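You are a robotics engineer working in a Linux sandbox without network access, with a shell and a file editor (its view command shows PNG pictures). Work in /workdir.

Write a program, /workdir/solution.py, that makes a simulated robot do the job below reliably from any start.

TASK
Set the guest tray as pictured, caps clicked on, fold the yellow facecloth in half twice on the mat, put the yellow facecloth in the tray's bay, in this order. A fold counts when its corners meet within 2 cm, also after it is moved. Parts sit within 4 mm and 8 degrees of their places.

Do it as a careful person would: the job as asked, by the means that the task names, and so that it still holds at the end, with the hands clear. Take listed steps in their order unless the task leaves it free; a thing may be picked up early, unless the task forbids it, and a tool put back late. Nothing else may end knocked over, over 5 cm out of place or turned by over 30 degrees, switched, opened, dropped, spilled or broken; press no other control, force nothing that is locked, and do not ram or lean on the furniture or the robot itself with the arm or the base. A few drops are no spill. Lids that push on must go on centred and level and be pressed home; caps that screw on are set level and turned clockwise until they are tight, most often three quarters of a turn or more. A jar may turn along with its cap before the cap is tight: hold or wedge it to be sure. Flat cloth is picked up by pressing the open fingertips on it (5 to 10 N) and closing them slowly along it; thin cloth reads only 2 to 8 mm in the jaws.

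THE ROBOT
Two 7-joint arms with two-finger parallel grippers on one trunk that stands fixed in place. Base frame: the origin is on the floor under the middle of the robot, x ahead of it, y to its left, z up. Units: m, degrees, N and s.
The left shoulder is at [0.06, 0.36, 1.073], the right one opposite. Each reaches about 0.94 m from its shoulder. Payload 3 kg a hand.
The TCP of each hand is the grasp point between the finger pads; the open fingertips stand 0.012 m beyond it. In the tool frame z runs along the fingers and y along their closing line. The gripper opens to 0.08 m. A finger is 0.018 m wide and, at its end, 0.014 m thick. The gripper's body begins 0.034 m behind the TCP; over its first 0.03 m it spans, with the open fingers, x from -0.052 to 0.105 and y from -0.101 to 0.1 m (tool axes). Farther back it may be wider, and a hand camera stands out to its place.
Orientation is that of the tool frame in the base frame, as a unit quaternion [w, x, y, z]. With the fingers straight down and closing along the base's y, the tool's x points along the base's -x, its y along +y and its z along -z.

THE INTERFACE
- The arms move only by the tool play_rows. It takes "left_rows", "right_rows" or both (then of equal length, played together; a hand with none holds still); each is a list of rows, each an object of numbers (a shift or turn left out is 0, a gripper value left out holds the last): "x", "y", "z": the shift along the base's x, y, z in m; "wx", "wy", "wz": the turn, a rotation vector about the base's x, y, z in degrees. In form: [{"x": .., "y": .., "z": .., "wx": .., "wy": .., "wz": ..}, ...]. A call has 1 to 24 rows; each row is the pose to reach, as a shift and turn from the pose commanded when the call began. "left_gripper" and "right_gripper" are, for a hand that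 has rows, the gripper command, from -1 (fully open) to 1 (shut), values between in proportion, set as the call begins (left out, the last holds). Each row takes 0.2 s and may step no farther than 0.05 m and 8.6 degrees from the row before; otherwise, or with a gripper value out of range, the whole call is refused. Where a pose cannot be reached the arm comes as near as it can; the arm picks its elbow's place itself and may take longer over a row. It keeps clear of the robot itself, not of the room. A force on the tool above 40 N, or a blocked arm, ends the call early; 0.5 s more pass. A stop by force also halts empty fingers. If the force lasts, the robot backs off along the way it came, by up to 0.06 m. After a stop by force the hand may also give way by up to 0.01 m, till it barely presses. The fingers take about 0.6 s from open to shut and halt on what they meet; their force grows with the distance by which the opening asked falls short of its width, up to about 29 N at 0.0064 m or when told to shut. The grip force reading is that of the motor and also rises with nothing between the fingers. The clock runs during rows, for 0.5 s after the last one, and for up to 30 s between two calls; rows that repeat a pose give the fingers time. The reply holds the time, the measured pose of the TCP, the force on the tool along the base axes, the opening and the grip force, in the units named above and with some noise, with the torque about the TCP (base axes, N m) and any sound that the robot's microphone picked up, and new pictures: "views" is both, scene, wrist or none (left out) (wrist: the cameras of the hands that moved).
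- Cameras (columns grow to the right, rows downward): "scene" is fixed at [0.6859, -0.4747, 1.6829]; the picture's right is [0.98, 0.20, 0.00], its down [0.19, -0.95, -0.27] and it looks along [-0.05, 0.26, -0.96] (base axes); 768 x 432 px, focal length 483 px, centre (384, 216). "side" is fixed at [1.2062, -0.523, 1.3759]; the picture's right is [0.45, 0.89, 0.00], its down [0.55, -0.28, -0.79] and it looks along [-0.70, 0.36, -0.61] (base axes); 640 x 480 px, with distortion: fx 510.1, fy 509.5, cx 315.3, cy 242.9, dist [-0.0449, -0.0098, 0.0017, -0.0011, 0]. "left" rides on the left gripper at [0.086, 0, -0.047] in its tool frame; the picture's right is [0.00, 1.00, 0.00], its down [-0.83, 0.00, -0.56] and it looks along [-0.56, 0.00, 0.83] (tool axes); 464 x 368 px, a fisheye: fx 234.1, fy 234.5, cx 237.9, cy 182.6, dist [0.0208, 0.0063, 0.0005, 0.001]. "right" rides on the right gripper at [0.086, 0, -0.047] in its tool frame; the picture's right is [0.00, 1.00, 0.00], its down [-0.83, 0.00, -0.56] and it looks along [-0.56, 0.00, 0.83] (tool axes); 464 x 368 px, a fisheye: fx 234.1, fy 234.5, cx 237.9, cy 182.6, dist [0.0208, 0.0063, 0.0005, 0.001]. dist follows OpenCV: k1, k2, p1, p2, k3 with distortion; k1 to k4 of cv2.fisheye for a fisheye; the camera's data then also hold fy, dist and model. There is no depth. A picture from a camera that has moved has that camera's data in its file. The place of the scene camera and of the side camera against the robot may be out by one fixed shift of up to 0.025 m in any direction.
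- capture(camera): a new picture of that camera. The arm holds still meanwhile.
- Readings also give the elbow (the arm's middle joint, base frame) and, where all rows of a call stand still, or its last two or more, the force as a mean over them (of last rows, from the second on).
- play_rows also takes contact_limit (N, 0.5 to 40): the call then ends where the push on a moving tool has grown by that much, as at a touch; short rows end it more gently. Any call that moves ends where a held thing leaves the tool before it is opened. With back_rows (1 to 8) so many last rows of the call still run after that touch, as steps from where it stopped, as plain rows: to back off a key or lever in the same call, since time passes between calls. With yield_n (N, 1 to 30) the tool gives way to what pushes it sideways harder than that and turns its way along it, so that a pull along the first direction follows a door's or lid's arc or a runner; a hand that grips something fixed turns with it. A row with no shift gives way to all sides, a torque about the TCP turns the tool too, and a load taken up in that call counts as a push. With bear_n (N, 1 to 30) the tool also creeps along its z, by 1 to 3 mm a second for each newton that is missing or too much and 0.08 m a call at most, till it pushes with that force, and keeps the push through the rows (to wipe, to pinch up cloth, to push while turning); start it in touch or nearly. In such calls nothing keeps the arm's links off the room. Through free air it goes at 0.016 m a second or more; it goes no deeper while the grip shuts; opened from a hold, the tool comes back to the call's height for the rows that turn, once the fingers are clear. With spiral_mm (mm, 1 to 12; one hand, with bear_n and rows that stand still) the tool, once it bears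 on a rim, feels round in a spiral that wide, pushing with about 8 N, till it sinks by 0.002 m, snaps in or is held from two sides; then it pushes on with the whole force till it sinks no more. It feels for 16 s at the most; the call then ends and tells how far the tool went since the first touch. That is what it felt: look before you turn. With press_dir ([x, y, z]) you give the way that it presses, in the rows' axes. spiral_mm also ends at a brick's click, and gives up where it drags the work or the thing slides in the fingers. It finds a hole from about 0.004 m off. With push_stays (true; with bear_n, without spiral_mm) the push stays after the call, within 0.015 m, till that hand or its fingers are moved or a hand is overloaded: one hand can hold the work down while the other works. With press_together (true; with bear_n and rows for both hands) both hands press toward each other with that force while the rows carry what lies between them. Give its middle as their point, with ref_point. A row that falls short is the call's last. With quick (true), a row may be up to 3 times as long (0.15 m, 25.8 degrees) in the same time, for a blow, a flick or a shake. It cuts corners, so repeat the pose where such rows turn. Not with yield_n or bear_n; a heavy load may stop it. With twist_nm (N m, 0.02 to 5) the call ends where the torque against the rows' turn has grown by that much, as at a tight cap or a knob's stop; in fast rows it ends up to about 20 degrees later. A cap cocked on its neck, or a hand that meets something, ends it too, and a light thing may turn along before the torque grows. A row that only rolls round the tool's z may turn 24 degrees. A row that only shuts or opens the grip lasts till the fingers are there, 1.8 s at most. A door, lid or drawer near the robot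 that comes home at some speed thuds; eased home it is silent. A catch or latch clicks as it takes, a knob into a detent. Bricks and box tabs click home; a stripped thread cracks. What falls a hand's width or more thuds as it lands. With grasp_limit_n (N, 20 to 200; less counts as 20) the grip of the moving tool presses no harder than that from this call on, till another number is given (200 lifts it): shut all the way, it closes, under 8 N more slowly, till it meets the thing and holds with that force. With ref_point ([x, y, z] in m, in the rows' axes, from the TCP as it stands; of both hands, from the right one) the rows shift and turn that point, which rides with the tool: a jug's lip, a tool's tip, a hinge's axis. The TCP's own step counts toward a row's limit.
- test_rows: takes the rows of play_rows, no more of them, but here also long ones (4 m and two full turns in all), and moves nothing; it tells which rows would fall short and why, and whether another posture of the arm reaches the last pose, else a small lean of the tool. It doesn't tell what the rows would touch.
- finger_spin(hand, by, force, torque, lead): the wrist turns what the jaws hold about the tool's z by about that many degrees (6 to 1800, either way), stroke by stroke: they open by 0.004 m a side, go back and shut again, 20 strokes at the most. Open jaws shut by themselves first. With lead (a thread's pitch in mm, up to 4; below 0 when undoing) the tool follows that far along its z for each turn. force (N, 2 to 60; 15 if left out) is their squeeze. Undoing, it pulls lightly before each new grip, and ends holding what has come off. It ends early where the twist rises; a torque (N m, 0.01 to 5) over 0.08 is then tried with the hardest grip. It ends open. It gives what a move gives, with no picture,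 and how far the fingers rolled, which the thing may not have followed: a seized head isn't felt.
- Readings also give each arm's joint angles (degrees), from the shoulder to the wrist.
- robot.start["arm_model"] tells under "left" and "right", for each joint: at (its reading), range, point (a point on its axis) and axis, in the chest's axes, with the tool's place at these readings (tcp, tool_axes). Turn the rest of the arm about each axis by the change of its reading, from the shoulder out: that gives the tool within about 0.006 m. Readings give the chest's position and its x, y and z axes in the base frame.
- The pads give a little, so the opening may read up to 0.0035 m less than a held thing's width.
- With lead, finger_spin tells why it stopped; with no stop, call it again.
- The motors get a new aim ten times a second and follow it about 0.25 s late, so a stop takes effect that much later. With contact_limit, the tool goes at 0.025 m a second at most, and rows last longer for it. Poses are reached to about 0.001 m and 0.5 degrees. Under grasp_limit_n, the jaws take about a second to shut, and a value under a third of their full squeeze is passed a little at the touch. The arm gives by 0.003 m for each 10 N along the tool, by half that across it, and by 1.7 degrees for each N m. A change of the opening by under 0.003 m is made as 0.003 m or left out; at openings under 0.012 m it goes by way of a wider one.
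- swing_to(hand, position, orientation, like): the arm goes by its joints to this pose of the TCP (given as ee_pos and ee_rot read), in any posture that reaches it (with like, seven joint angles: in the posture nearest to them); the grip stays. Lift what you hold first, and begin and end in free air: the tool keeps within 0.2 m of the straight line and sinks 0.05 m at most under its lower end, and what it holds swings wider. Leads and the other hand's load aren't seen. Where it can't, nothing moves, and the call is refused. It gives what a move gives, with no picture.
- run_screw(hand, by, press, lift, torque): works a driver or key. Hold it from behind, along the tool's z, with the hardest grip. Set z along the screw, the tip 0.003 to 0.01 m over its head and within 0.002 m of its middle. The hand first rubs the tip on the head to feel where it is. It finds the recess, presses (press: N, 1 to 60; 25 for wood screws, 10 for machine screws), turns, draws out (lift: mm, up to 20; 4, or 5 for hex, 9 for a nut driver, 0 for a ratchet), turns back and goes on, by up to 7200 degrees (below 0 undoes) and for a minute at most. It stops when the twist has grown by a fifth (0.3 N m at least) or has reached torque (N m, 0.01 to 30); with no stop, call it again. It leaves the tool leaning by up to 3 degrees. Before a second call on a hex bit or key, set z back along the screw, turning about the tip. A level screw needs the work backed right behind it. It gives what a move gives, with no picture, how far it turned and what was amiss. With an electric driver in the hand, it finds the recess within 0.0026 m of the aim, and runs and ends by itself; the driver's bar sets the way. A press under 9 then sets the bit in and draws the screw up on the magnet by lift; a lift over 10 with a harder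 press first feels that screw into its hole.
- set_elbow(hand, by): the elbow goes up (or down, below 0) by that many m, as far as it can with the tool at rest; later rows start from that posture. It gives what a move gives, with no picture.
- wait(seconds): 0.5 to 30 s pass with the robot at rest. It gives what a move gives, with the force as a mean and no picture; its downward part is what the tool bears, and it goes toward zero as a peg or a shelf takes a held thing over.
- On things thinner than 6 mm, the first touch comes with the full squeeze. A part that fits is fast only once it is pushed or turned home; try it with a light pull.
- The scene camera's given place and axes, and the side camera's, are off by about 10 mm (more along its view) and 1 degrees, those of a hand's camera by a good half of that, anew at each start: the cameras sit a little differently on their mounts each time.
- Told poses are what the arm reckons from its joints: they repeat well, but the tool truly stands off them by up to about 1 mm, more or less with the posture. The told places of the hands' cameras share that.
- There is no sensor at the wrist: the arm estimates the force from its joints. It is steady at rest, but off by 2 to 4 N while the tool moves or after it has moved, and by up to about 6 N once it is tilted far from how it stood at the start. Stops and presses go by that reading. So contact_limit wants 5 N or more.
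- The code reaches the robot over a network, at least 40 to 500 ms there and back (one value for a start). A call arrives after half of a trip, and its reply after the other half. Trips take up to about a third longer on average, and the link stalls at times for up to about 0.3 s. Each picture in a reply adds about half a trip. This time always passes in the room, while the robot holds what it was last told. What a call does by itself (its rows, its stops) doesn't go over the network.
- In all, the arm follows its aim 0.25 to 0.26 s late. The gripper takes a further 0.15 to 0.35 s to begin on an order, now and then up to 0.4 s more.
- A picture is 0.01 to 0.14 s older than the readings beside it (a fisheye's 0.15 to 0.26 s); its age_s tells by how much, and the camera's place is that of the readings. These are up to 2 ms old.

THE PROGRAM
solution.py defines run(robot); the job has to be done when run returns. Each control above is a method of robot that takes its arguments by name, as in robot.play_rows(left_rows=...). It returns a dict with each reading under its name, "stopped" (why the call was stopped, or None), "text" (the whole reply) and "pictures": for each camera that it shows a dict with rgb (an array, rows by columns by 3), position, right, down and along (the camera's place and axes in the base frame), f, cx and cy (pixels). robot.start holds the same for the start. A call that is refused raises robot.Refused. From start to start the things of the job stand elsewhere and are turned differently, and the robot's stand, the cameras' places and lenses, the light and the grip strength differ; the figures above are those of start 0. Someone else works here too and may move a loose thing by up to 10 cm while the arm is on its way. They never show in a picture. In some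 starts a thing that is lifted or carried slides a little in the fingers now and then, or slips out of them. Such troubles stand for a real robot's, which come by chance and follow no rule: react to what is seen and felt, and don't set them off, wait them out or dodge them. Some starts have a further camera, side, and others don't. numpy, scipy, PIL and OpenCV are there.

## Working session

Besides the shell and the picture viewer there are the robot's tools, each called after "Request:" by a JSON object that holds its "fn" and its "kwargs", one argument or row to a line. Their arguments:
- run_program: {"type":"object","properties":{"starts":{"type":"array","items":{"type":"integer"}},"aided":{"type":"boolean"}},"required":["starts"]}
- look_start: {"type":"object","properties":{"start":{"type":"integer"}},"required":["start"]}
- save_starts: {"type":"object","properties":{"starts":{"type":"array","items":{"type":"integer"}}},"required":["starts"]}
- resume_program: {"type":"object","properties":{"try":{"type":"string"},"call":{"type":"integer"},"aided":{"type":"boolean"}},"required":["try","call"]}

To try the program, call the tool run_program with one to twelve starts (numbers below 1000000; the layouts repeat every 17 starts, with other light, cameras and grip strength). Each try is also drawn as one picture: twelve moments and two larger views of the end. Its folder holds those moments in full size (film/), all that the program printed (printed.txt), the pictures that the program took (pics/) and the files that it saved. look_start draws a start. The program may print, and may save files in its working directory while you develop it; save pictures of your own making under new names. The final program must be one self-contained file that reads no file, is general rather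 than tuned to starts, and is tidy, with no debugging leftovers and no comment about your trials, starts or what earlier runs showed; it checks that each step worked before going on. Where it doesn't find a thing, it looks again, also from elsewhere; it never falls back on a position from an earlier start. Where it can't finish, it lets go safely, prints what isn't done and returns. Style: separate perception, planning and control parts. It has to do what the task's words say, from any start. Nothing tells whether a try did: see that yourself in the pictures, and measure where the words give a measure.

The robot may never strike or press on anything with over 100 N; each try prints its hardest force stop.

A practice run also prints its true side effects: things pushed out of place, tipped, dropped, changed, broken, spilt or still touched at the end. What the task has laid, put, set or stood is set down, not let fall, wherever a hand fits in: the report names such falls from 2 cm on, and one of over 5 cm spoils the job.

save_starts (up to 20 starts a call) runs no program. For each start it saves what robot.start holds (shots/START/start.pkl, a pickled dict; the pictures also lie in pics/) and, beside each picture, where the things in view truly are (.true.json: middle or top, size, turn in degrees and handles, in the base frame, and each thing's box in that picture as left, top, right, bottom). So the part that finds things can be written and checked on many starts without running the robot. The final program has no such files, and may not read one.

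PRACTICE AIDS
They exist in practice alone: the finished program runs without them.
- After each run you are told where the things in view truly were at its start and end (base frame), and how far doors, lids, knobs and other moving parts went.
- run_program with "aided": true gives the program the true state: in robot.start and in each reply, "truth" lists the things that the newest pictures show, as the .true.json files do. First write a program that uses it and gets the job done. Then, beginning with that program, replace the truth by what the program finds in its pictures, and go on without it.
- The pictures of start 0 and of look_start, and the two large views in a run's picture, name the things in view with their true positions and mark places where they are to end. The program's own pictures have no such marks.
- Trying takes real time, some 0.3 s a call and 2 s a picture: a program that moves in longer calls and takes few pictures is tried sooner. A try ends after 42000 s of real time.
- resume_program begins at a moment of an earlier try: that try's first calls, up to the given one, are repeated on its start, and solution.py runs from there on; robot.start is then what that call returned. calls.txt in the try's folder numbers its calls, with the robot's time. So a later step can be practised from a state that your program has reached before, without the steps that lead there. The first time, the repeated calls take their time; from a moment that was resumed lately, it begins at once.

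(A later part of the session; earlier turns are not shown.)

Request:
{"fn": "run_program", "kwargs": {
  "starts": [19,20,21,22,23,24,25,26,27,28,29,30],
  "aided": true
}}

```text
start 19: the program ran to its end; ended at 1521 s after 647 calls; force stops 0; side effects: none; picture: runs/057_start19/film.png
truly, at the start (base frame, m): soap dish middle [0.933, -0.212, 0.749], turned 1.0 degrees; soap rest middle [0.923, -0.331, 0.746], turned 133.0 degrees; guest soap middle [0.846, -0.291, 0.749], turned 87.0 degrees; cotton pot middle [0.83, -0.217, 0.763], turned -48.0 degrees; pot lid middle [0.756, -0.333, 0.749], turned 65.0 degrees; shampoo bottle middle [0.698, -0.212, 0.78], turned -1.0 degrees; lotion bottle middle [0.731, -0.265, 0.78], turned 115.0 degrees; shower gel bottle middle [0.746, -0.214, 0.78], turned -3.0 degrees; bath oil bottle middle [0.61, -0.211, 0.78], turned 8.0 degrees; bottle cap middle [0.602, -0.348, 0.748], turned 26.0 degrees; bottle cap middle [0.696, -0.342, 0.748], turned -13.0 degrees; bottle cap middle [0.63, -0.276, 0.748], turned 36.0 degrees; bottle cap middle [0.682, -0.286, 0.748], turned 125.0 degrees; yellow facecloth middle [0.457, -0.126, 0.766], its own corners [[0.394, -0.201, 0.753], [0.457, -0.144, 0.746], [0.599, -0.134, 0.766], [0.376, -0.173, 0.761]], 31% lying open; mat top [0.415, -0.164, 0.743], turned 0.0 degrees; tray's bay top [0.685, -0.084, 0.748], turned 0.0 degrees
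truly, at the end (base frame, m): soap dish middle [0.479, -0.13, 0.759], turned 178.0 degrees; soap rest middle [0.479, -0.131, 0.76], turned 178.0 degrees; guest soap middle [0.479, -0.129, 0.775], turned 178.0 degrees; cotton pot middle [0.562, -0.131, 0.772], turned -3.0 degrees; pot lid middle [0.563, -0.132, 0.797], turned 94.0 degrees; shampoo bottle middle [0.456, -0.039, 0.79], turned 90.0 degrees; lotion bottle middle [0.652, -0.261, 0.78], turned -178.0 degrees; shower gel bottle middle [0.537, -0.041, 0.789], turned 12.0 degrees; bath oil bottle middle [0.578, -0.041, 0.789], turned -19.0 degrees; bottle cap middle [0.456, -0.039, 0.827], turned 73.0 degrees; bottle cap middle [0.696, -0.342, 0.748], turned -13.0 degrees; bottle cap middle [0.537, -0.041, 0.826], turned 38.0 degrees; bottle cap middle [0.578, -0.041, 0.826], turned 104.0 degrees; yellow facecloth middle [0.377, -0.263, 0.77], its own corners [[0.36, -0.299, 0.746], [0.37, -0.283, 0.748], [0.434, -0.322, 0.791], [0.322, -0.269, 0.746]], 20% lying open; mat top [0.415, -0.164, 0.743], turned 0.0 degrees; tray's bay top [0.345, -0.088, 0.751], turned -1.0 degrees
Stopped: dev time; missing pink bottle, pink cap.
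Not done: set the tray; fold the facecloth and put it in the bay.

start 20: the program ran to its end; ended at 1449 s after 686 calls; force stops 0; side effects: none; picture: runs/057_start20/film.png
truly, at the start (base frame, m): soap dish middle [0.785, -0.522, 0.749], turned -44.0 degrees; soap rest middle [0.737, -0.594, 0.746], turned -69.0 degrees; guest soap middle [0.668, -0.521, 0.749], turned -111.0 degrees; cotton pot middle [0.701, -0.444, 0.763], turned -42.0 degrees; pot lid middle [0.615, -0.469, 0.749], turned -46.0 degrees; shampoo bottle middle [0.57, -0.332, 0.78], turned -26.0 degrees; lotion bottle middle [0.578, -0.514, 0.78], turned 15.0 degrees; shower gel bottle middle [0.625, -0.381, 0.78], turned 12.0 degrees; bath oil bottle middle [0.543, -0.278, 0.78], turned 112.0 degrees; bottle cap middle [0.546, -0.464, 0.748], turned 38.0 degrees; bottle cap middle [0.556, -0.409, 0.748], turned 10.0 degrees; bottle cap middle [0.523, -0.371, 0.748], turned 15.0 degrees; bottle cap middle [0.453, -0.363, 0.748], turned -175.0 degrees; yellow facecloth middle [0.491, -0.085, 0.767], its own corners [[0.397, -0.123, 0.752], [0.478, -0.105, 0.746], [0.609, -0.163, 0.757], [0.404, -0.081, 0.766]], 29% lying open; mat top [0.46, -0.126, 0.743], turned -45.0 degrees; tray's bay top [0.708, -0.26, 0.748], turned -45.0 degrees
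truly, at the end (base frame, m): soap dish middle [0.771, -0.382, 0.757], turned -45.0 degrees; soap rest middle [0.771, -0.382, 0.758], turned -45.0 degrees; guest soap middle [0.635, -0.385, 0.765], turned 110.0 degrees; cotton pot middle [0.832, -0.441, 0.771], turned -40.0 degrees; pot lid middle [0.832, -0.441, 0.796], turned -18.0 degrees; shampoo bottle middle [0.82, -0.301, 0.788], turned -167.0 degrees; lotion bottle middle [0.848, -0.331, 0.788], turned 122.0 degrees; shower gel bottle middle [0.877, -0.359, 0.788], turned 104.0 degrees; bath oil bottle middle [0.906, -0.388, 0.788], turned -173.0 degrees; bottle cap middle [0.82, -0.301, 0.825], turned 116.0 degrees; bottle cap middle [0.848, -0.331, 0.825], turned 115.0 degrees; bottle cap middle [0.877, -0.359, 0.825], turned 74.0 degrees; bottle cap middle [0.906, -0.388, 0.825], turned -116.0 degrees; yellow facecloth middle [0.359, -0.194, 0.763], its own corners [[0.336, -0.14, 0.746], [0.349, -0.181, 0.746], [0.288, -0.198, 0.749], [0.327, -0.223, 0.804]], 26% lying open; mat top [0.46, -0.126, 0.743], turned -45.0 degrees; tray's bay top [0.707, -0.259, 0.748], turned -45.0 degrees
Stopped: dev stop.
Not done: put the soap in its place; fold the facecloth and put it in the bay.

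start 21: the program ran to its end; ended at 766 s after 336 calls; force stops 0; side effects: none; picture: runs/057_start21/film.png
truly, at the start (base frame, m): soap dish middle [0.915, -0.174, 0.749], turned 0.0 degrees; soap rest middle [0.908, -0.259, 0.746], turned 119.0 degrees; guest soap middle [0.837, -0.248, 0.749], turned 80.0 degrees; cotton pot middle [0.768, -0.168, 0.763], turned 1.0 degrees; pot lid middle [0.737, -0.237, 0.749], turned 9.0 degrees; shampoo bottle middle [0.645, -0.156, 0.78], turned 2.0 degrees; lotion bottle middle [0.572, -0.298, 0.78], turned 113.0 degrees; shower gel bottle middle [0.604, -0.216, 0.78], turned -120.0 degrees; bath oil bottle middle [0.582, -0.156, 0.78], turned -2.0 degrees; bottle cap middle [0.698, -0.166, 0.748], turned 46.0 degrees; bottle cap middle [0.668, -0.249, 0.748], turned -61.0 degrees; bottle cap middle [0.757, -0.306, 0.748], turned 89.0 degrees; bottle cap middle [0.713, -0.296, 0.748], turned 23.0 degrees; yellow facecloth middle [0.404, -0.079, 0.766], its own corners [[0.369, -0.172, 0.752], [0.412, -0.103, 0.746], [0.541, -0.04, 0.76], [0.342, -0.142, 0.765]], 29% lying open; mat top [0.415, -0.114, 0.743], turned 0.0 degrees; tray's bay top [0.685, -0.034, 0.748], turned 0.0 degrees
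truly, at the end (base frame, m): soap dish middle [0.815, -0.076, 0.757], turned 0.0 degrees; soap rest middle [0.814, -0.076, 0.758], turned 179.0 degrees; guest soap middle [0.814, -0.076, 0.773], turned -180.0 degrees; cotton pot middle [0.899, -0.076, 0.771], turned -98.0 degrees; pot lid middle [0.898, -0.076, 0.796], turned 38.0 degrees; shampoo bottle middle [0.791, 0.014, 0.788], turned 53.0 degrees; lotion bottle middle [0.832, 0.014, 0.788], turned 68.0 degrees; shower gel bottle middle [0.873, 0.014, 0.788], turned 180.0 degrees; bath oil bottle middle [0.913, 0.014, 0.788], turned -55.0 degrees; bottle cap middle [0.791, 0.014, 0.825], turned 31.0 degrees; bottle cap middle [0.832, 0.014, 0.825], turned -75.0 degrees; bottle cap middle [0.873, 0.014, 0.825], turned -16.0 degrees; bottle cap middle [0.913, 0.014, 0.825], turned 8.0 degrees; yellow facecloth middle [0.377, -0.227, 0.767], its own corners [[0.274, -0.232, 0.771], [0.374, -0.25, 0.745], [0.441, -0.324, 0.744], [0.315, -0.255, 0.767]], 25% lying open; mat top [0.415, -0.114, 0.743], turned 0.0 degrees; tray's bay top [0.682, -0.036, 0.748], turned 0.0 degrees
Stopped: dev stop.
Not done: fold the facecloth and put it in the bay.

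start 22: the program ran to its end; ended at 677 s after 323 calls; force stops 1, the hardest at 40 N; side effects: none; picture: runs/057_start22/film.png
truly, at the start (base frame, m): soap dish middle [0.928, -0.237, 0.749], turned -3.0 degrees; soap rest middle [0.92, -0.325, 0.746], turned 112.0 degrees; guest soap middle [0.816, -0.331, 0.749], turned -179.0 degrees; cotton pot middle [0.828, -0.22, 0.763], turned 13.0 degrees; pot lid middle [0.749, -0.285, 0.749], turned -1.0 degrees; shampoo bottle middle [0.607, -0.262, 0.78], turned 10.0 degrees; lotion bottle middle [0.689, -0.276, 0.78], turned -13.0 degrees; shower gel bottle middle [0.701, -0.213, 0.78], turned -26.0 degrees; bath oil bottle middle [0.61, -0.33, 0.78], turned -73.0 degrees; bottle cap middle [0.736, -0.353, 0.748], turned -131.0 degrees; bottle cap middle [0.667, -0.353, 0.748], turned 30.0 degrees; bottle cap middle [0.626, -0.204, 0.748], turned 24.0 degrees; bottle cap middle [0.816, -0.281, 0.748], turned -102.0 degrees; yellow facecloth middle [0.401, -0.178, 0.767], its own corners [[0.374, -0.273, 0.752], [0.408, -0.199, 0.746], [0.527, -0.147, 0.783], [0.346, -0.246, 0.758]], 28% lying open; mat top [0.415, -0.164, 0.743], turned 0.0 degrees; tray's bay top [0.685, -0.084, 0.748], turned 0.0 degrees
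truly, at the end (base frame, m): soap dish middle [0.816, -0.124, 0.757], turned 0.0 degrees; soap rest middle [0.815, -0.123, 0.758], turned 179.0 degrees; guest soap middle [0.815, -0.124, 0.773], turned -179.0 degrees; cotton pot middle [0.899, -0.123, 0.771], turned 43.0 degrees; pot lid middle [0.899, -0.123, 0.796], turned 44.0 degrees; shampoo bottle middle [0.791, -0.034, 0.788], turned 40.0 degrees; lotion bottle middle [0.832, -0.033, 0.788], turned -73.0 degrees; shower gel bottle middle [0.873, -0.033, 0.788], turned -86.0 degrees; bath oil bottle middle [0.914, -0.033, 0.788], turned -119.0 degrees; bottle cap middle [0.791, -0.034, 0.825], turned -130.0 degrees; bottle cap middle [0.832, -0.033, 0.825], turned 15.0 degrees; bottle cap middle [0.873, -0.033, 0.825], turned -21.0 degrees; bottle cap middle [0.914, -0.033, 0.825], turned -133.0 degrees; yellow facecloth middle [0.38, -0.27, 0.767], its own corners [[0.344, -0.299, 0.746], [0.38, -0.291, 0.746], [0.483, -0.329, 0.787], [0.306, -0.266, 0.75]], 25% lying open; mat top [0.415, -0.164, 0.743], turned 0.0 degrees; tray's bay top [0.682, -0.084, 0.748], turned 0.0 degrees
Stopped: dev stop.
Not done: fold the facecloth and put it in the bay.

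start 23: the program ran to its end; ended at 648 s after 310 calls; force stops 0; side effects: none; picture: runs/057_start23/film.png
truly, at the start (base frame, m): soap dish middle [0.778, -0.537, 0.749], turned -50.0 degrees; soap rest middle [0.718, -0.573, 0.746], turned -50.0 degrees; guest soap middle [0.639, -0.544, 0.749], turned -153.0 degrees; cotton pot middle [0.639, -0.454, 0.763], turned -47.0 degrees; pot lid middle [0.578, -0.481, 0.749], turned -44.0 degrees; shampoo bottle middle [0.569, -0.298, 0.78], turned -43.0 degrees; lotion bottle middle [0.495, -0.389, 0.78], turned 110.0 degrees; shower gel bottle middle [0.717, -0.461, 0.78], turned 113.0 degrees; bath oil bottle middle [0.611, -0.343, 0.78], turned -127.0 degrees; bottle cap middle [0.412, -0.349, 0.748], turned -36.0 degrees; bottle cap middle [0.555, -0.433, 0.748], turned 37.0 degrees; bottle cap middle [0.544, -0.349, 0.748], turned -26.0 degrees; bottle cap middle [0.673, -0.413, 0.748], turned 31.0 degrees; yellow facecloth middle [0.51, -0.127, 0.768], its own corners [[0.41, -0.138, 0.753], [0.494, -0.141, 0.746], [0.622, -0.227, 0.767], [0.418, -0.107, 0.77]], 30% lying open; mat top [0.46, -0.126, 0.743], turned -45.0 degrees; tray's bay top [0.708, -0.26, 0.748], turned -45.0 degrees
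truly, at the end (base frame, m): soap dish middle [0.771, -0.382, 0.757], turned -45.0 degrees; soap rest middle [0.771, -0.382, 0.758], turned -45.0 degrees; guest soap middle [0.77, -0.382, 0.773], turned -45.0 degrees; cotton pot middle [0.83, -0.44, 0.771], turned -70.0 degrees; pot lid middle [0.83, -0.44, 0.796], turned -17.0 degrees; shampoo bottle middle [0.817, -0.301, 0.788], turned -45.0 degrees; lotion bottle middle [0.847, -0.329, 0.788], turned -159.0 degrees; shower gel bottle middle [0.874, -0.359, 0.788], turned -143.0 degrees; bath oil bottle middle [0.905, -0.387, 0.788], turned -37.0 degrees; bottle cap middle [0.817, -0.301, 0.825], turned 26.0 degrees; bottle cap middle [0.847, -0.329, 0.825], turned 174.0 degrees; bottle cap middle [0.874, -0.359, 0.825], turned 31.0 degrees; bottle cap middle [0.905, -0.387, 0.825], turned 119.0 degrees; yellow facecloth middle [0.362, -0.166, 0.768], its own corners [[0.315, -0.139, 0.746], [0.355, -0.173, 0.748], [0.39, -0.292, 0.748], [0.324, -0.097, 0.754]], 24% lying open; mat top [0.46, -0.126, 0.743], turned -45.0 degrees; tray's bay top [0.705, -0.259, 0.748], turned -45.0 degrees
Stopped: dev stop.
Not done: fold the facecloth and put it in the bay.

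start 24: the program ran to its end; ended at 715 s after 343 calls; force stops 0; side effects: none; picture: runs/057_start24/film.png
truly, at the start (base frame, m): soap dish middle [0.927, -0.186, 0.749], turned 8.0 degrees; soap rest middle [0.918, -0.256, 0.746], turned -8.0 degrees; guest soap middle [0.831, -0.278, 0.749], turned 89.0 degrees; cotton pot middle [0.83, -0.194, 0.763], turned -12.0 degrees; pot lid middle [0.742, -0.232, 0.749], turned -174.0 degrees; shampoo bottle middle [0.645, -0.166, 0.78], turned 20.0 degrees; lotion bottle middle [0.734, -0.159, 0.78], turned 1.0 degrees; shower gel bottle middle [0.913, -0.318, 0.78], turned 134.0 degrees; bath oil bottle middle [0.587, -0.2, 0.78], turned -5.0 degrees; bottle cap middle [0.637, -0.233, 0.748], turned 42.0 degrees; bottle cap middle [0.742, -0.301, 0.748], turned 41.0 degrees; bottle cap middle [0.556, -0.288, 0.748], turned -52.0 degrees; bottle cap middle [0.686, -0.263, 0.748], turned 98.0 degrees; yellow facecloth middle [0.416, -0.127, 0.766], its own corners [[0.391, -0.224, 0.754], [0.424, -0.148, 0.746], [0.547, -0.079, 0.774], [0.363, -0.201, 0.757]], 30% lying open; mat top [0.415, -0.114, 0.743], turned 0.0 degrees; tray's bay top [0.685, -0.034, 0.748], turned 0.0 degrees
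truly, at the end (base frame, m): soap dish middle [0.815, -0.074, 0.757], turned -180.0 degrees; soap rest middle [0.814, -0.074, 0.758], turned 0.0 degrees; guest soap middle [0.814, -0.075, 0.773], turned 180.0 degrees; cotton pot middle [0.898, -0.073, 0.771], turned 36.0 degrees; pot lid middle [0.898, -0.072, 0.796], turned -145.0 degrees; shampoo bottle middle [0.791, 0.016, 0.788], turned 49.0 degrees; lotion bottle middle [0.832, 0.016, 0.788], turned -57.0 degrees; shower gel bottle middle [0.873, 0.017, 0.788], turned 45.0 degrees; bath oil bottle middle [0.913, 0.017, 0.788], turned -66.0 degrees; bottle cap middle [0.791, 0.016, 0.825], turned 56.0 degrees; bottle cap middle [0.832, 0.016, 0.825], turned -3.0 degrees; bottle cap middle [0.873, 0.017, 0.825], turned -77.0 degrees; bottle cap middle [0.913, 0.017, 0.825], turned 67.0 degrees; yellow facecloth middle [0.376, -0.215, 0.77], its own corners [[0.323, -0.266, 0.746], [0.377, -0.233, 0.746], [0.472, -0.288, 0.767], [0.299, -0.216, 0.749]], 24% lying open; mat top [0.415, -0.114, 0.743], turned 0.0 degrees; tray's bay top [0.682, -0.034, 0.748], turned 0.0 degrees
Stopped: dev stop.
Not done: fold the facecloth and put it in the bay.

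start 25: the program ran to its end; ended at 1429 s after 637 calls; force stops 0; side effects: none; picture: runs/057_start25/film.png
truly, at the start (base frame, m): soap dish middle [0.907, -0.134, 0.749], turned -1.0 degrees; soap rest middle [0.908, -0.224, 0.746], turned -84.0 degrees; guest soap middle [0.831, -0.225, 0.749], turned 119.0 degrees; cotton pot middle [0.804, -0.12, 0.763], turned 24.0 degrees; pot lid middle [0.732, -0.173, 0.749], turned 171.0 degrees; shampoo bottle middle [0.645, -0.113, 0.78], turned 8.0 degrees; lotion bottle middle [0.742, -0.108, 0.78], turned 13.0 degrees; shower gel bottle middle [0.741, -0.242, 0.78], turned -7.0 degrees; bath oil bottle middle [0.595, -0.103, 0.78], turned 1.0 degrees; bottle cap middle [0.583, -0.243, 0.748], turned 132.0 degrees; bottle cap middle [0.668, -0.178, 0.748], turned -15.0 degrees; bottle cap middle [0.584, -0.17, 0.748], turned 151.0 degrees; bottle cap middle [0.67, -0.232, 0.748], turned -81.0 degrees; yellow facecloth middle [0.386, -0.041, 0.765], its own corners [[0.3, -0.092, 0.752], [0.378, -0.061, 0.746], [0.521, -0.095, 0.764], [0.295, -0.06, 0.759]], 31% lying open; mat top [0.415, -0.064, 0.743], turned 0.0 degrees; tray's bay top [0.685, 0.016, 0.748], turned 0.0 degrees
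truly, at the end (base frame, m): soap dish middle [0.816, -0.023, 0.757], turned 0.0 degrees; soap rest middle [0.817, -0.023, 0.758], turned 0.0 degrees; guest soap middle [0.815, -0.024, 0.773], turned 180.0 degrees; cotton pot middle [0.898, -0.022, 0.771], turned 56.0 degrees; pot lid middle [0.715, -0.093, 0.749], turned -82.0 degrees; shampoo bottle middle [0.791, 0.068, 0.788], turned -117.0 degrees; lotion bottle middle [0.832, 0.067, 0.788], turned -17.0 degrees; shower gel bottle middle [0.873, 0.068, 0.788], turned -68.0 degrees; bath oil bottle middle [0.913, 0.069, 0.788], turned -88.0 degrees; bottle cap middle [0.791, 0.068, 0.825], turned -150.0 degrees; bottle cap middle [0.832, 0.067, 0.825], turned -29.0 degrees; bottle cap middle [0.873, 0.068, 0.825], turned 122.0 degrees; bottle cap middle [0.913, 0.069, 0.825], turned -112.0 degrees; yellow facecloth middle [0.372, -0.164, 0.766], its own corners [[0.283, -0.208, 0.759], [0.368, -0.193, 0.745], [0.495, -0.194, 0.746], [0.284, -0.166, 0.748]], 25% lying open; mat top [0.415, -0.064, 0.743], turned 0.0 degrees; tray's bay top [0.682, 0.017, 0.748], turned 0.0 degrees
Stopped: dev stop.
Not done: put the pot lid in its place; fold the facecloth and put it in the bay.

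start 26: the program ran to its end; ended at 668 s after 317 calls; force stops 0; side effects: none; picture: runs/057_start26/film.png
truly, at the start (base frame, m): soap dish middle [0.819, -0.462, 0.749], turned -41.0 degrees; soap rest middle [0.785, -0.536, 0.746], turned -25.0 degrees; guest soap middle [0.726, -0.433, 0.749], turned 52.0 degrees; cotton pot middle [0.785, -0.378, 0.763], turned -48.0 degrees; pot lid middle [0.67, -0.383, 0.749], turned -51.0 degrees; shampoo bottle middle [0.653, -0.245, 0.78], turned -59.0 degrees; lotion bottle middle [0.612, -0.344, 0.78], turned -114.0 degrees; shower gel bottle middle [0.699, -0.278, 0.78], turned -42.0 degrees; bath oil bottle middle [0.658, -0.312, 0.78], turned -54.0 degrees; bottle cap middle [0.58, -0.289, 0.748], turned -26.0 degrees; bottle cap middle [0.523, -0.321, 0.748], turned -112.0 degrees; bottle cap middle [0.562, -0.364, 0.748], turned -154.0 degrees; bottle cap middle [0.683, -0.472, 0.748], turned 129.0 degrees; yellow facecloth middle [0.478, -0.055, 0.765], its own corners [[0.387, -0.092, 0.755], [0.467, -0.075, 0.746], [0.606, -0.125, 0.758], [0.385, -0.063, 0.759]], 32% lying open; mat top [0.531, -0.056, 0.743], turned -45.0 degrees; tray's bay top [0.778, -0.19, 0.748], turned -45.0 degrees
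truly, at the end (base frame, m): soap dish middle [0.842, -0.313, 0.757], turned -45.0 degrees; soap rest middle [0.842, -0.313, 0.758], turned -45.0 degrees; guest soap middle [0.843, -0.313, 0.773], turned 135.0 degrees; cotton pot middle [0.902, -0.371, 0.771], turned -43.0 degrees; pot lid middle [0.902, -0.371, 0.796], turned -53.0 degrees; shampoo bottle middle [0.89, -0.231, 0.788], turned -72.0 degrees; lotion bottle middle [0.917, -0.26, 0.788], turned -24.0 degrees; shower gel bottle middle [0.946, -0.289, 0.788], turned 50.0 degrees; bath oil bottle middle [0.976, -0.317, 0.788], turned 58.0 degrees; bottle cap middle [0.89, -0.231, 0.825], turned 5.0 degrees; bottle cap middle [0.917, -0.26, 0.825], turned -94.0 degrees; bottle cap middle [0.946, -0.289, 0.825], turned -91.0 degrees; bottle cap middle [0.976, -0.317, 0.825], turned -154.0 degrees; yellow facecloth middle [0.439, -0.096, 0.768], its own corners [[0.366, -0.1, 0.748], [0.401, -0.124, 0.746], [0.505, -0.209, 0.746], [0.367, -0.053, 0.747]], 24% lying open; mat top [0.531, -0.056, 0.743], turned -45.0 degrees; tray's bay top [0.776, -0.189, 0.748], turned -45.0 degrees
Stopped: dev stop.
Not done: fold the facecloth and put it in the bay.

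start 27: the program ran to its end; ended at 834 s after 378 calls; force stops 0; side effects: none; picture: runs/057_start27/film.png
truly, at the start (base frame, m): soap dish middle [0.785, -0.54, 0.749], turned -28.0 degrees; soap rest middle [0.709, -0.569, 0.746], turned -51.0 degrees; guest soap middle [0.65, -0.53, 0.749], turned 49.0 degrees; cotton pot middle [0.708, -0.468, 0.763], turned -50.0 degrees; pot lid middle [0.607, -0.436, 0.749], turned -140.0 degrees; shampoo bottle middle [0.671, -0.412, 0.78], turned -172.0 degrees; lotion bottle middle [0.589, -0.36, 0.78], turned 161.0 degrees; shower gel bottle middle [0.526, -0.41, 0.78], turned 56.0 degrees; bath oil bottle middle [0.522, -0.312, 0.78], turned -43.0 degrees; bottle cap middle [0.497, -0.358, 0.748], turned -68.0 degrees; bottle cap middle [0.464, -0.403, 0.748], turned -127.0 degrees; bottle cap middle [0.583, -0.492, 0.748], turned -13.0 degrees; bottle cap middle [0.433, -0.373, 0.748], turned 131.0 degrees; yellow facecloth middle [0.483, -0.068, 0.77], its own corners [[0.386, -0.066, 0.753], [0.464, -0.079, 0.746], [0.552, -0.185, 0.766], [0.406, -0.038, 0.755]], 27% lying open; mat top [0.46, -0.126, 0.743], turned -45.0 degrees; tray's bay top [0.708, -0.26, 0.748], turned -45.0 degrees
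truly, at the end (base frame, m): soap dish middle [0.772, -0.38, 0.757], turned -45.0 degrees; soap rest middle [0.774, -0.38, 0.758], turned -45.0 degrees; guest soap middle [0.773, -0.38, 0.773], turned 135.0 degrees; cotton pot middle [0.831, -0.439, 0.771], turned -34.0 degrees; pot lid middle [0.831, -0.438, 0.796], turned -109.0 degrees; shampoo bottle middle [0.818, -0.299, 0.788], turned -172.0 degrees; lotion bottle middle [0.847, -0.328, 0.788], turned -108.0 degrees; shower gel bottle middle [0.876, -0.357, 0.788], turned 146.0 degrees; bath oil bottle middle [0.905, -0.385, 0.788], turned 49.0 degrees; bottle cap middle [0.818, -0.299, 0.825], turned -8.0 degrees; bottle cap middle [0.847, -0.328, 0.825], turned -22.0 degrees; bottle cap middle [0.876, -0.357, 0.825], turned 62.0 degrees; bottle cap middle [0.905, -0.385, 0.825], turned -170.0 degrees; yellow facecloth middle [0.364, -0.174, 0.762], its own corners [[0.343, -0.051, 0.746], [0.32, -0.188, 0.746], [0.341, -0.272, 0.762], [0.328, -0.139, 0.786]], 31% lying open; mat top [0.46, -0.126, 0.743], turned -45.0 degrees; tray's bay top [0.705, -0.258, 0.748], turned -45.0 degrees
Stopped: dev stop.
Not done: fold the facecloth and put it in the bay.

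start 28: the program ran to its end; ended at 1508 s after 691 calls; force stops 0; side effects: none; picture: runs/057_start28/film.png
truly, at the start (base frame, m): soap dish middle [0.851, -0.456, 0.749], turned -37.0 degrees; soap rest middle [0.797, -0.507, 0.746], turned -47.0 degrees; guest soap middle [0.683, -0.457, 0.749], turned 61.0 degrees; cotton pot middle [0.756, -0.42, 0.763], turned -57.0 degrees; pot lid middle [0.637, -0.38, 0.749], turned -47.0 degrees; shampoo bottle middle [0.665, -0.256, 0.78], turned -45.0 degrees; lotion bottle middle [0.798, -0.611, 0.78], turned 15.0 degrees; shower gel bottle middle [0.569, -0.34, 0.78], turned -176.0 degrees; bath oil bottle middle [0.629, -0.209, 0.78], turned -49.0 degrees; bottle cap middle [0.716, -0.359, 0.748], turned -64.0 degrees; bottle cap middle [0.603, -0.293, 0.748], turned -65.0 degrees; bottle cap middle [0.513, -0.286, 0.748], turned 51.0 degrees; bottle cap middle [0.7, -0.286, 0.748], turned 129.0 degrees; yellow facecloth middle [0.555, -0.036, 0.767], its own corners [[0.457, -0.011, 0.753], [0.535, -0.047, 0.746], [0.598, -0.161, 0.779], [0.483, 0.015, 0.757]], 27% lying open; mat top [0.531, -0.056, 0.743], turned -45.0 degrees; tray's bay top [0.778, -0.19, 0.748], turned -45.0 degrees
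truly, at the end (base frame, m): soap dish middle [0.612, -0.066, 0.759], turned -42.0 degrees; soap rest middle [0.656, -0.132, 0.762], turned -44.0 degrees; guest soap middle [0.683, -0.457, 0.749], turned 61.0 degrees; cotton pot middle [0.786, -0.423, 0.763], turned -60.0 degrees; pot lid middle [0.637, -0.38, 0.749], turned -47.0 degrees; shampoo bottle middle [0.654, 0.017, 0.79], turned -37.0 degrees; lotion bottle middle [0.685, -0.011, 0.79], turned 123.0 degrees; shower gel bottle middle [0.715, -0.038, 0.789], turned -83.0 degrees; bath oil bottle middle [0.745, -0.066, 0.789], turned 29.0 degrees; bottle cap middle [0.654, 0.016, 0.827], turned -128.0 degrees; bottle cap middle [0.685, -0.011, 0.826], turned 5.0 degrees; bottle cap middle [0.715, -0.038, 0.826], turned 98.0 degrees; bottle cap middle [0.868, -0.146, 0.752], turned 61.0 degrees; yellow facecloth middle [0.436, -0.104, 0.766], its own corners [[0.345, -0.091, 0.77], [0.408, -0.122, 0.746], [0.432, -0.211, 0.778], [0.381, -0.046, 0.749]], 25% lying open; mat top [0.531, -0.056, 0.743], turned -45.0 degrees; tray's bay top [0.54, 0.053, 0.751], turned -42.0 degrees
Stopped: dev time; missing orange cap, soap rest, soap, cotton pot, pot lid.
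Not done: set the tray; fold the facecloth and put it in the bay.

start 29: the program ran to its end; ended at 655 s after 314 calls; force stops 1, the hardest at 40 N; side effects: none; picture: runs/057_start29/film.png
truly, at the start (base frame, m): soap dish middle [0.848, -0.473, 0.749], turned -42.0 degrees; soap rest middle [0.792, -0.531, 0.746], turned 59.0 degrees; guest soap middle [0.708, -0.455, 0.749], turned 44.0 degrees; cotton pot middle [0.795, -0.394, 0.763], turned -36.0 degrees; pot lid middle [0.654, -0.411, 0.749], turned -40.0 degrees; shampoo bottle middle [0.679, -0.277, 0.78], turned -71.0 degrees; lotion bottle middle [0.605, -0.356, 0.78], turned -52.0 degrees; shower gel bottle middle [0.738, -0.36, 0.78], turned -112.0 degrees; bath oil bottle middle [0.643, -0.227, 0.78], turned -51.0 degrees; bottle cap middle [0.73, -0.502, 0.748], turned 173.0 degrees; bottle cap middle [0.508, -0.288, 0.748], turned -154.0 degrees; bottle cap middle [0.604, -0.283, 0.748], turned -38.0 degrees; bottle cap middle [0.542, -0.322, 0.748], turned 73.0 degrees; yellow facecloth middle [0.553, -0.014, 0.765], its own corners [[0.454, -0.014, 0.753], [0.535, -0.028, 0.746], [0.646, -0.125, 0.749], [0.464, 0.011, 0.766]], 31% lying open; mat top [0.531, -0.056, 0.743], turned -45.0 degrees; tray's bay top [0.778, -0.19, 0.748], turned -45.0 degrees
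truly, at the end (base frame, m): soap dish middle [0.844, -0.307, 0.757], turned -45.0 degrees; soap rest middle [0.844, -0.306, 0.758], turned 135.0 degrees; guest soap middle [0.845, -0.306, 0.773], turned 136.0 degrees; cotton pot middle [0.905, -0.364, 0.771], turned -35.0 degrees; pot lid middle [0.905, -0.363, 0.796], turned -28.0 degrees; shampoo bottle middle [0.892, -0.225, 0.788], turned -70.0 degrees; lotion bottle middle [0.921, -0.253, 0.788], turned 38.0 degrees; shower gel bottle middle [0.95, -0.282, 0.788], turned 9.0 degrees; bath oil bottle middle [0.979, -0.31, 0.788], turned 24.0 degrees; bottle cap middle [0.892, -0.225, 0.825], turned -172.0 degrees; bottle cap middle [0.921, -0.253, 0.825], turned -139.0 degrees; bottle cap middle [0.95, -0.282, 0.825], turned 7.0 degrees; bottle cap middle [0.979, -0.31, 0.825], turned 133.0 degrees; yellow facecloth middle [0.441, -0.096, 0.766], its own corners [[0.35, -0.074, 0.764], [0.425, -0.111, 0.746], [0.513, -0.153, 0.746], [0.379, -0.036, 0.751]], 25% lying open; mat top [0.531, -0.056, 0.743], turned -45.0 degrees; tray's bay top [0.778, -0.184, 0.748], turned -45.0 degrees
Stopped: dev stop.
Not done: fold the facecloth and put it in the bay.

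start 30: the program ran to its end; ended at 755 s after 350 calls; force stops 0; side effects: none; picture: runs/057_start30/film.png
truly, at the start (base frame, m): soap dish middle [0.866, -0.468, 0.749], turned -54.0 degrees; soap rest middle [0.823, -0.522, 0.746], turned -49.0 degrees; guest soap middle [0.726, -0.448, 0.749], turned 145.0 degrees; cotton pot middle [0.792, -0.395, 0.763], turned -139.0 degrees; pot lid middle [0.701, -0.333, 0.749], turned 101.0 degrees; shampoo bottle middle [0.646, -0.25, 0.78], turned -51.0 degrees; lotion bottle middle [0.798, -0.616, 0.78], turned 112.0 degrees; shower gel bottle middle [0.571, -0.292, 0.78], turned -10.0 degrees; bath oil bottle middle [0.496, -0.298, 0.78], turned -167.0 degrees; bottle cap middle [0.563, -0.361, 0.748], turned 44.0 degrees; bottle cap middle [0.611, -0.336, 0.748], turned 144.0 degrees; bottle cap middle [0.65, -0.446, 0.748], turned -52.0 degrees; bottle cap middle [0.63, -0.386, 0.748], turned -73.0 degrees; yellow facecloth middle [0.51, -0.086, 0.766], its own corners [[0.41, -0.091, 0.757], [0.492, -0.101, 0.746], [0.613, -0.194, 0.757], [0.423, -0.063, 0.765]], 30% lying open; mat top [0.531, -0.056, 0.743], turned -45.0 degrees; tray's bay top [0.778, -0.19, 0.748], turned -45.0 degrees
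truly, at the end (base frame, m): soap dish middle [0.842, -0.311, 0.757], turned -46.0 degrees; soap rest middle [0.842, -0.311, 0.758], turned 133.0 degrees; guest soap middle [0.84, -0.31, 0.773], turned 134.0 degrees; cotton pot middle [0.9, -0.368, 0.771], turned -139.0 degrees; pot lid middle [0.9, -0.368, 0.796], turned 116.0 degrees; shampoo bottle middle [0.888, -0.229, 0.788], turned -36.0 degrees; lotion bottle middle [0.918, -0.258, 0.788], turned -144.0 degrees; shower gel bottle middle [0.946, -0.288, 0.788], turned 64.0 degrees; bath oil bottle middle [0.975, -0.316, 0.788], turned -92.0 degrees; bottle cap middle [0.888, -0.229, 0.825], turned 4.0 degrees; bottle cap middle [0.918, -0.258, 0.825], turned -177.0 degrees; bottle cap middle [0.946, -0.288, 0.825], turned 35.0 degrees; bottle cap middle [0.975, -0.316, 0.825], turned -13.0 degrees; yellow facecloth middle [0.408, -0.129, 0.765], its own corners [[0.355, -0.065, 0.746], [0.406, -0.14, 0.746], [0.345, -0.206, 0.74], [0.333, -0.147, 0.743]], 28% lying open; mat top [0.531, -0.056, 0.743], turned -45.0 degrees; tray's bay top [0.776, -0.187, 0.748], turned -45.0 degrees
Stopped: dev stop.
Not done: fold the facecloth and put it in the bay.
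```

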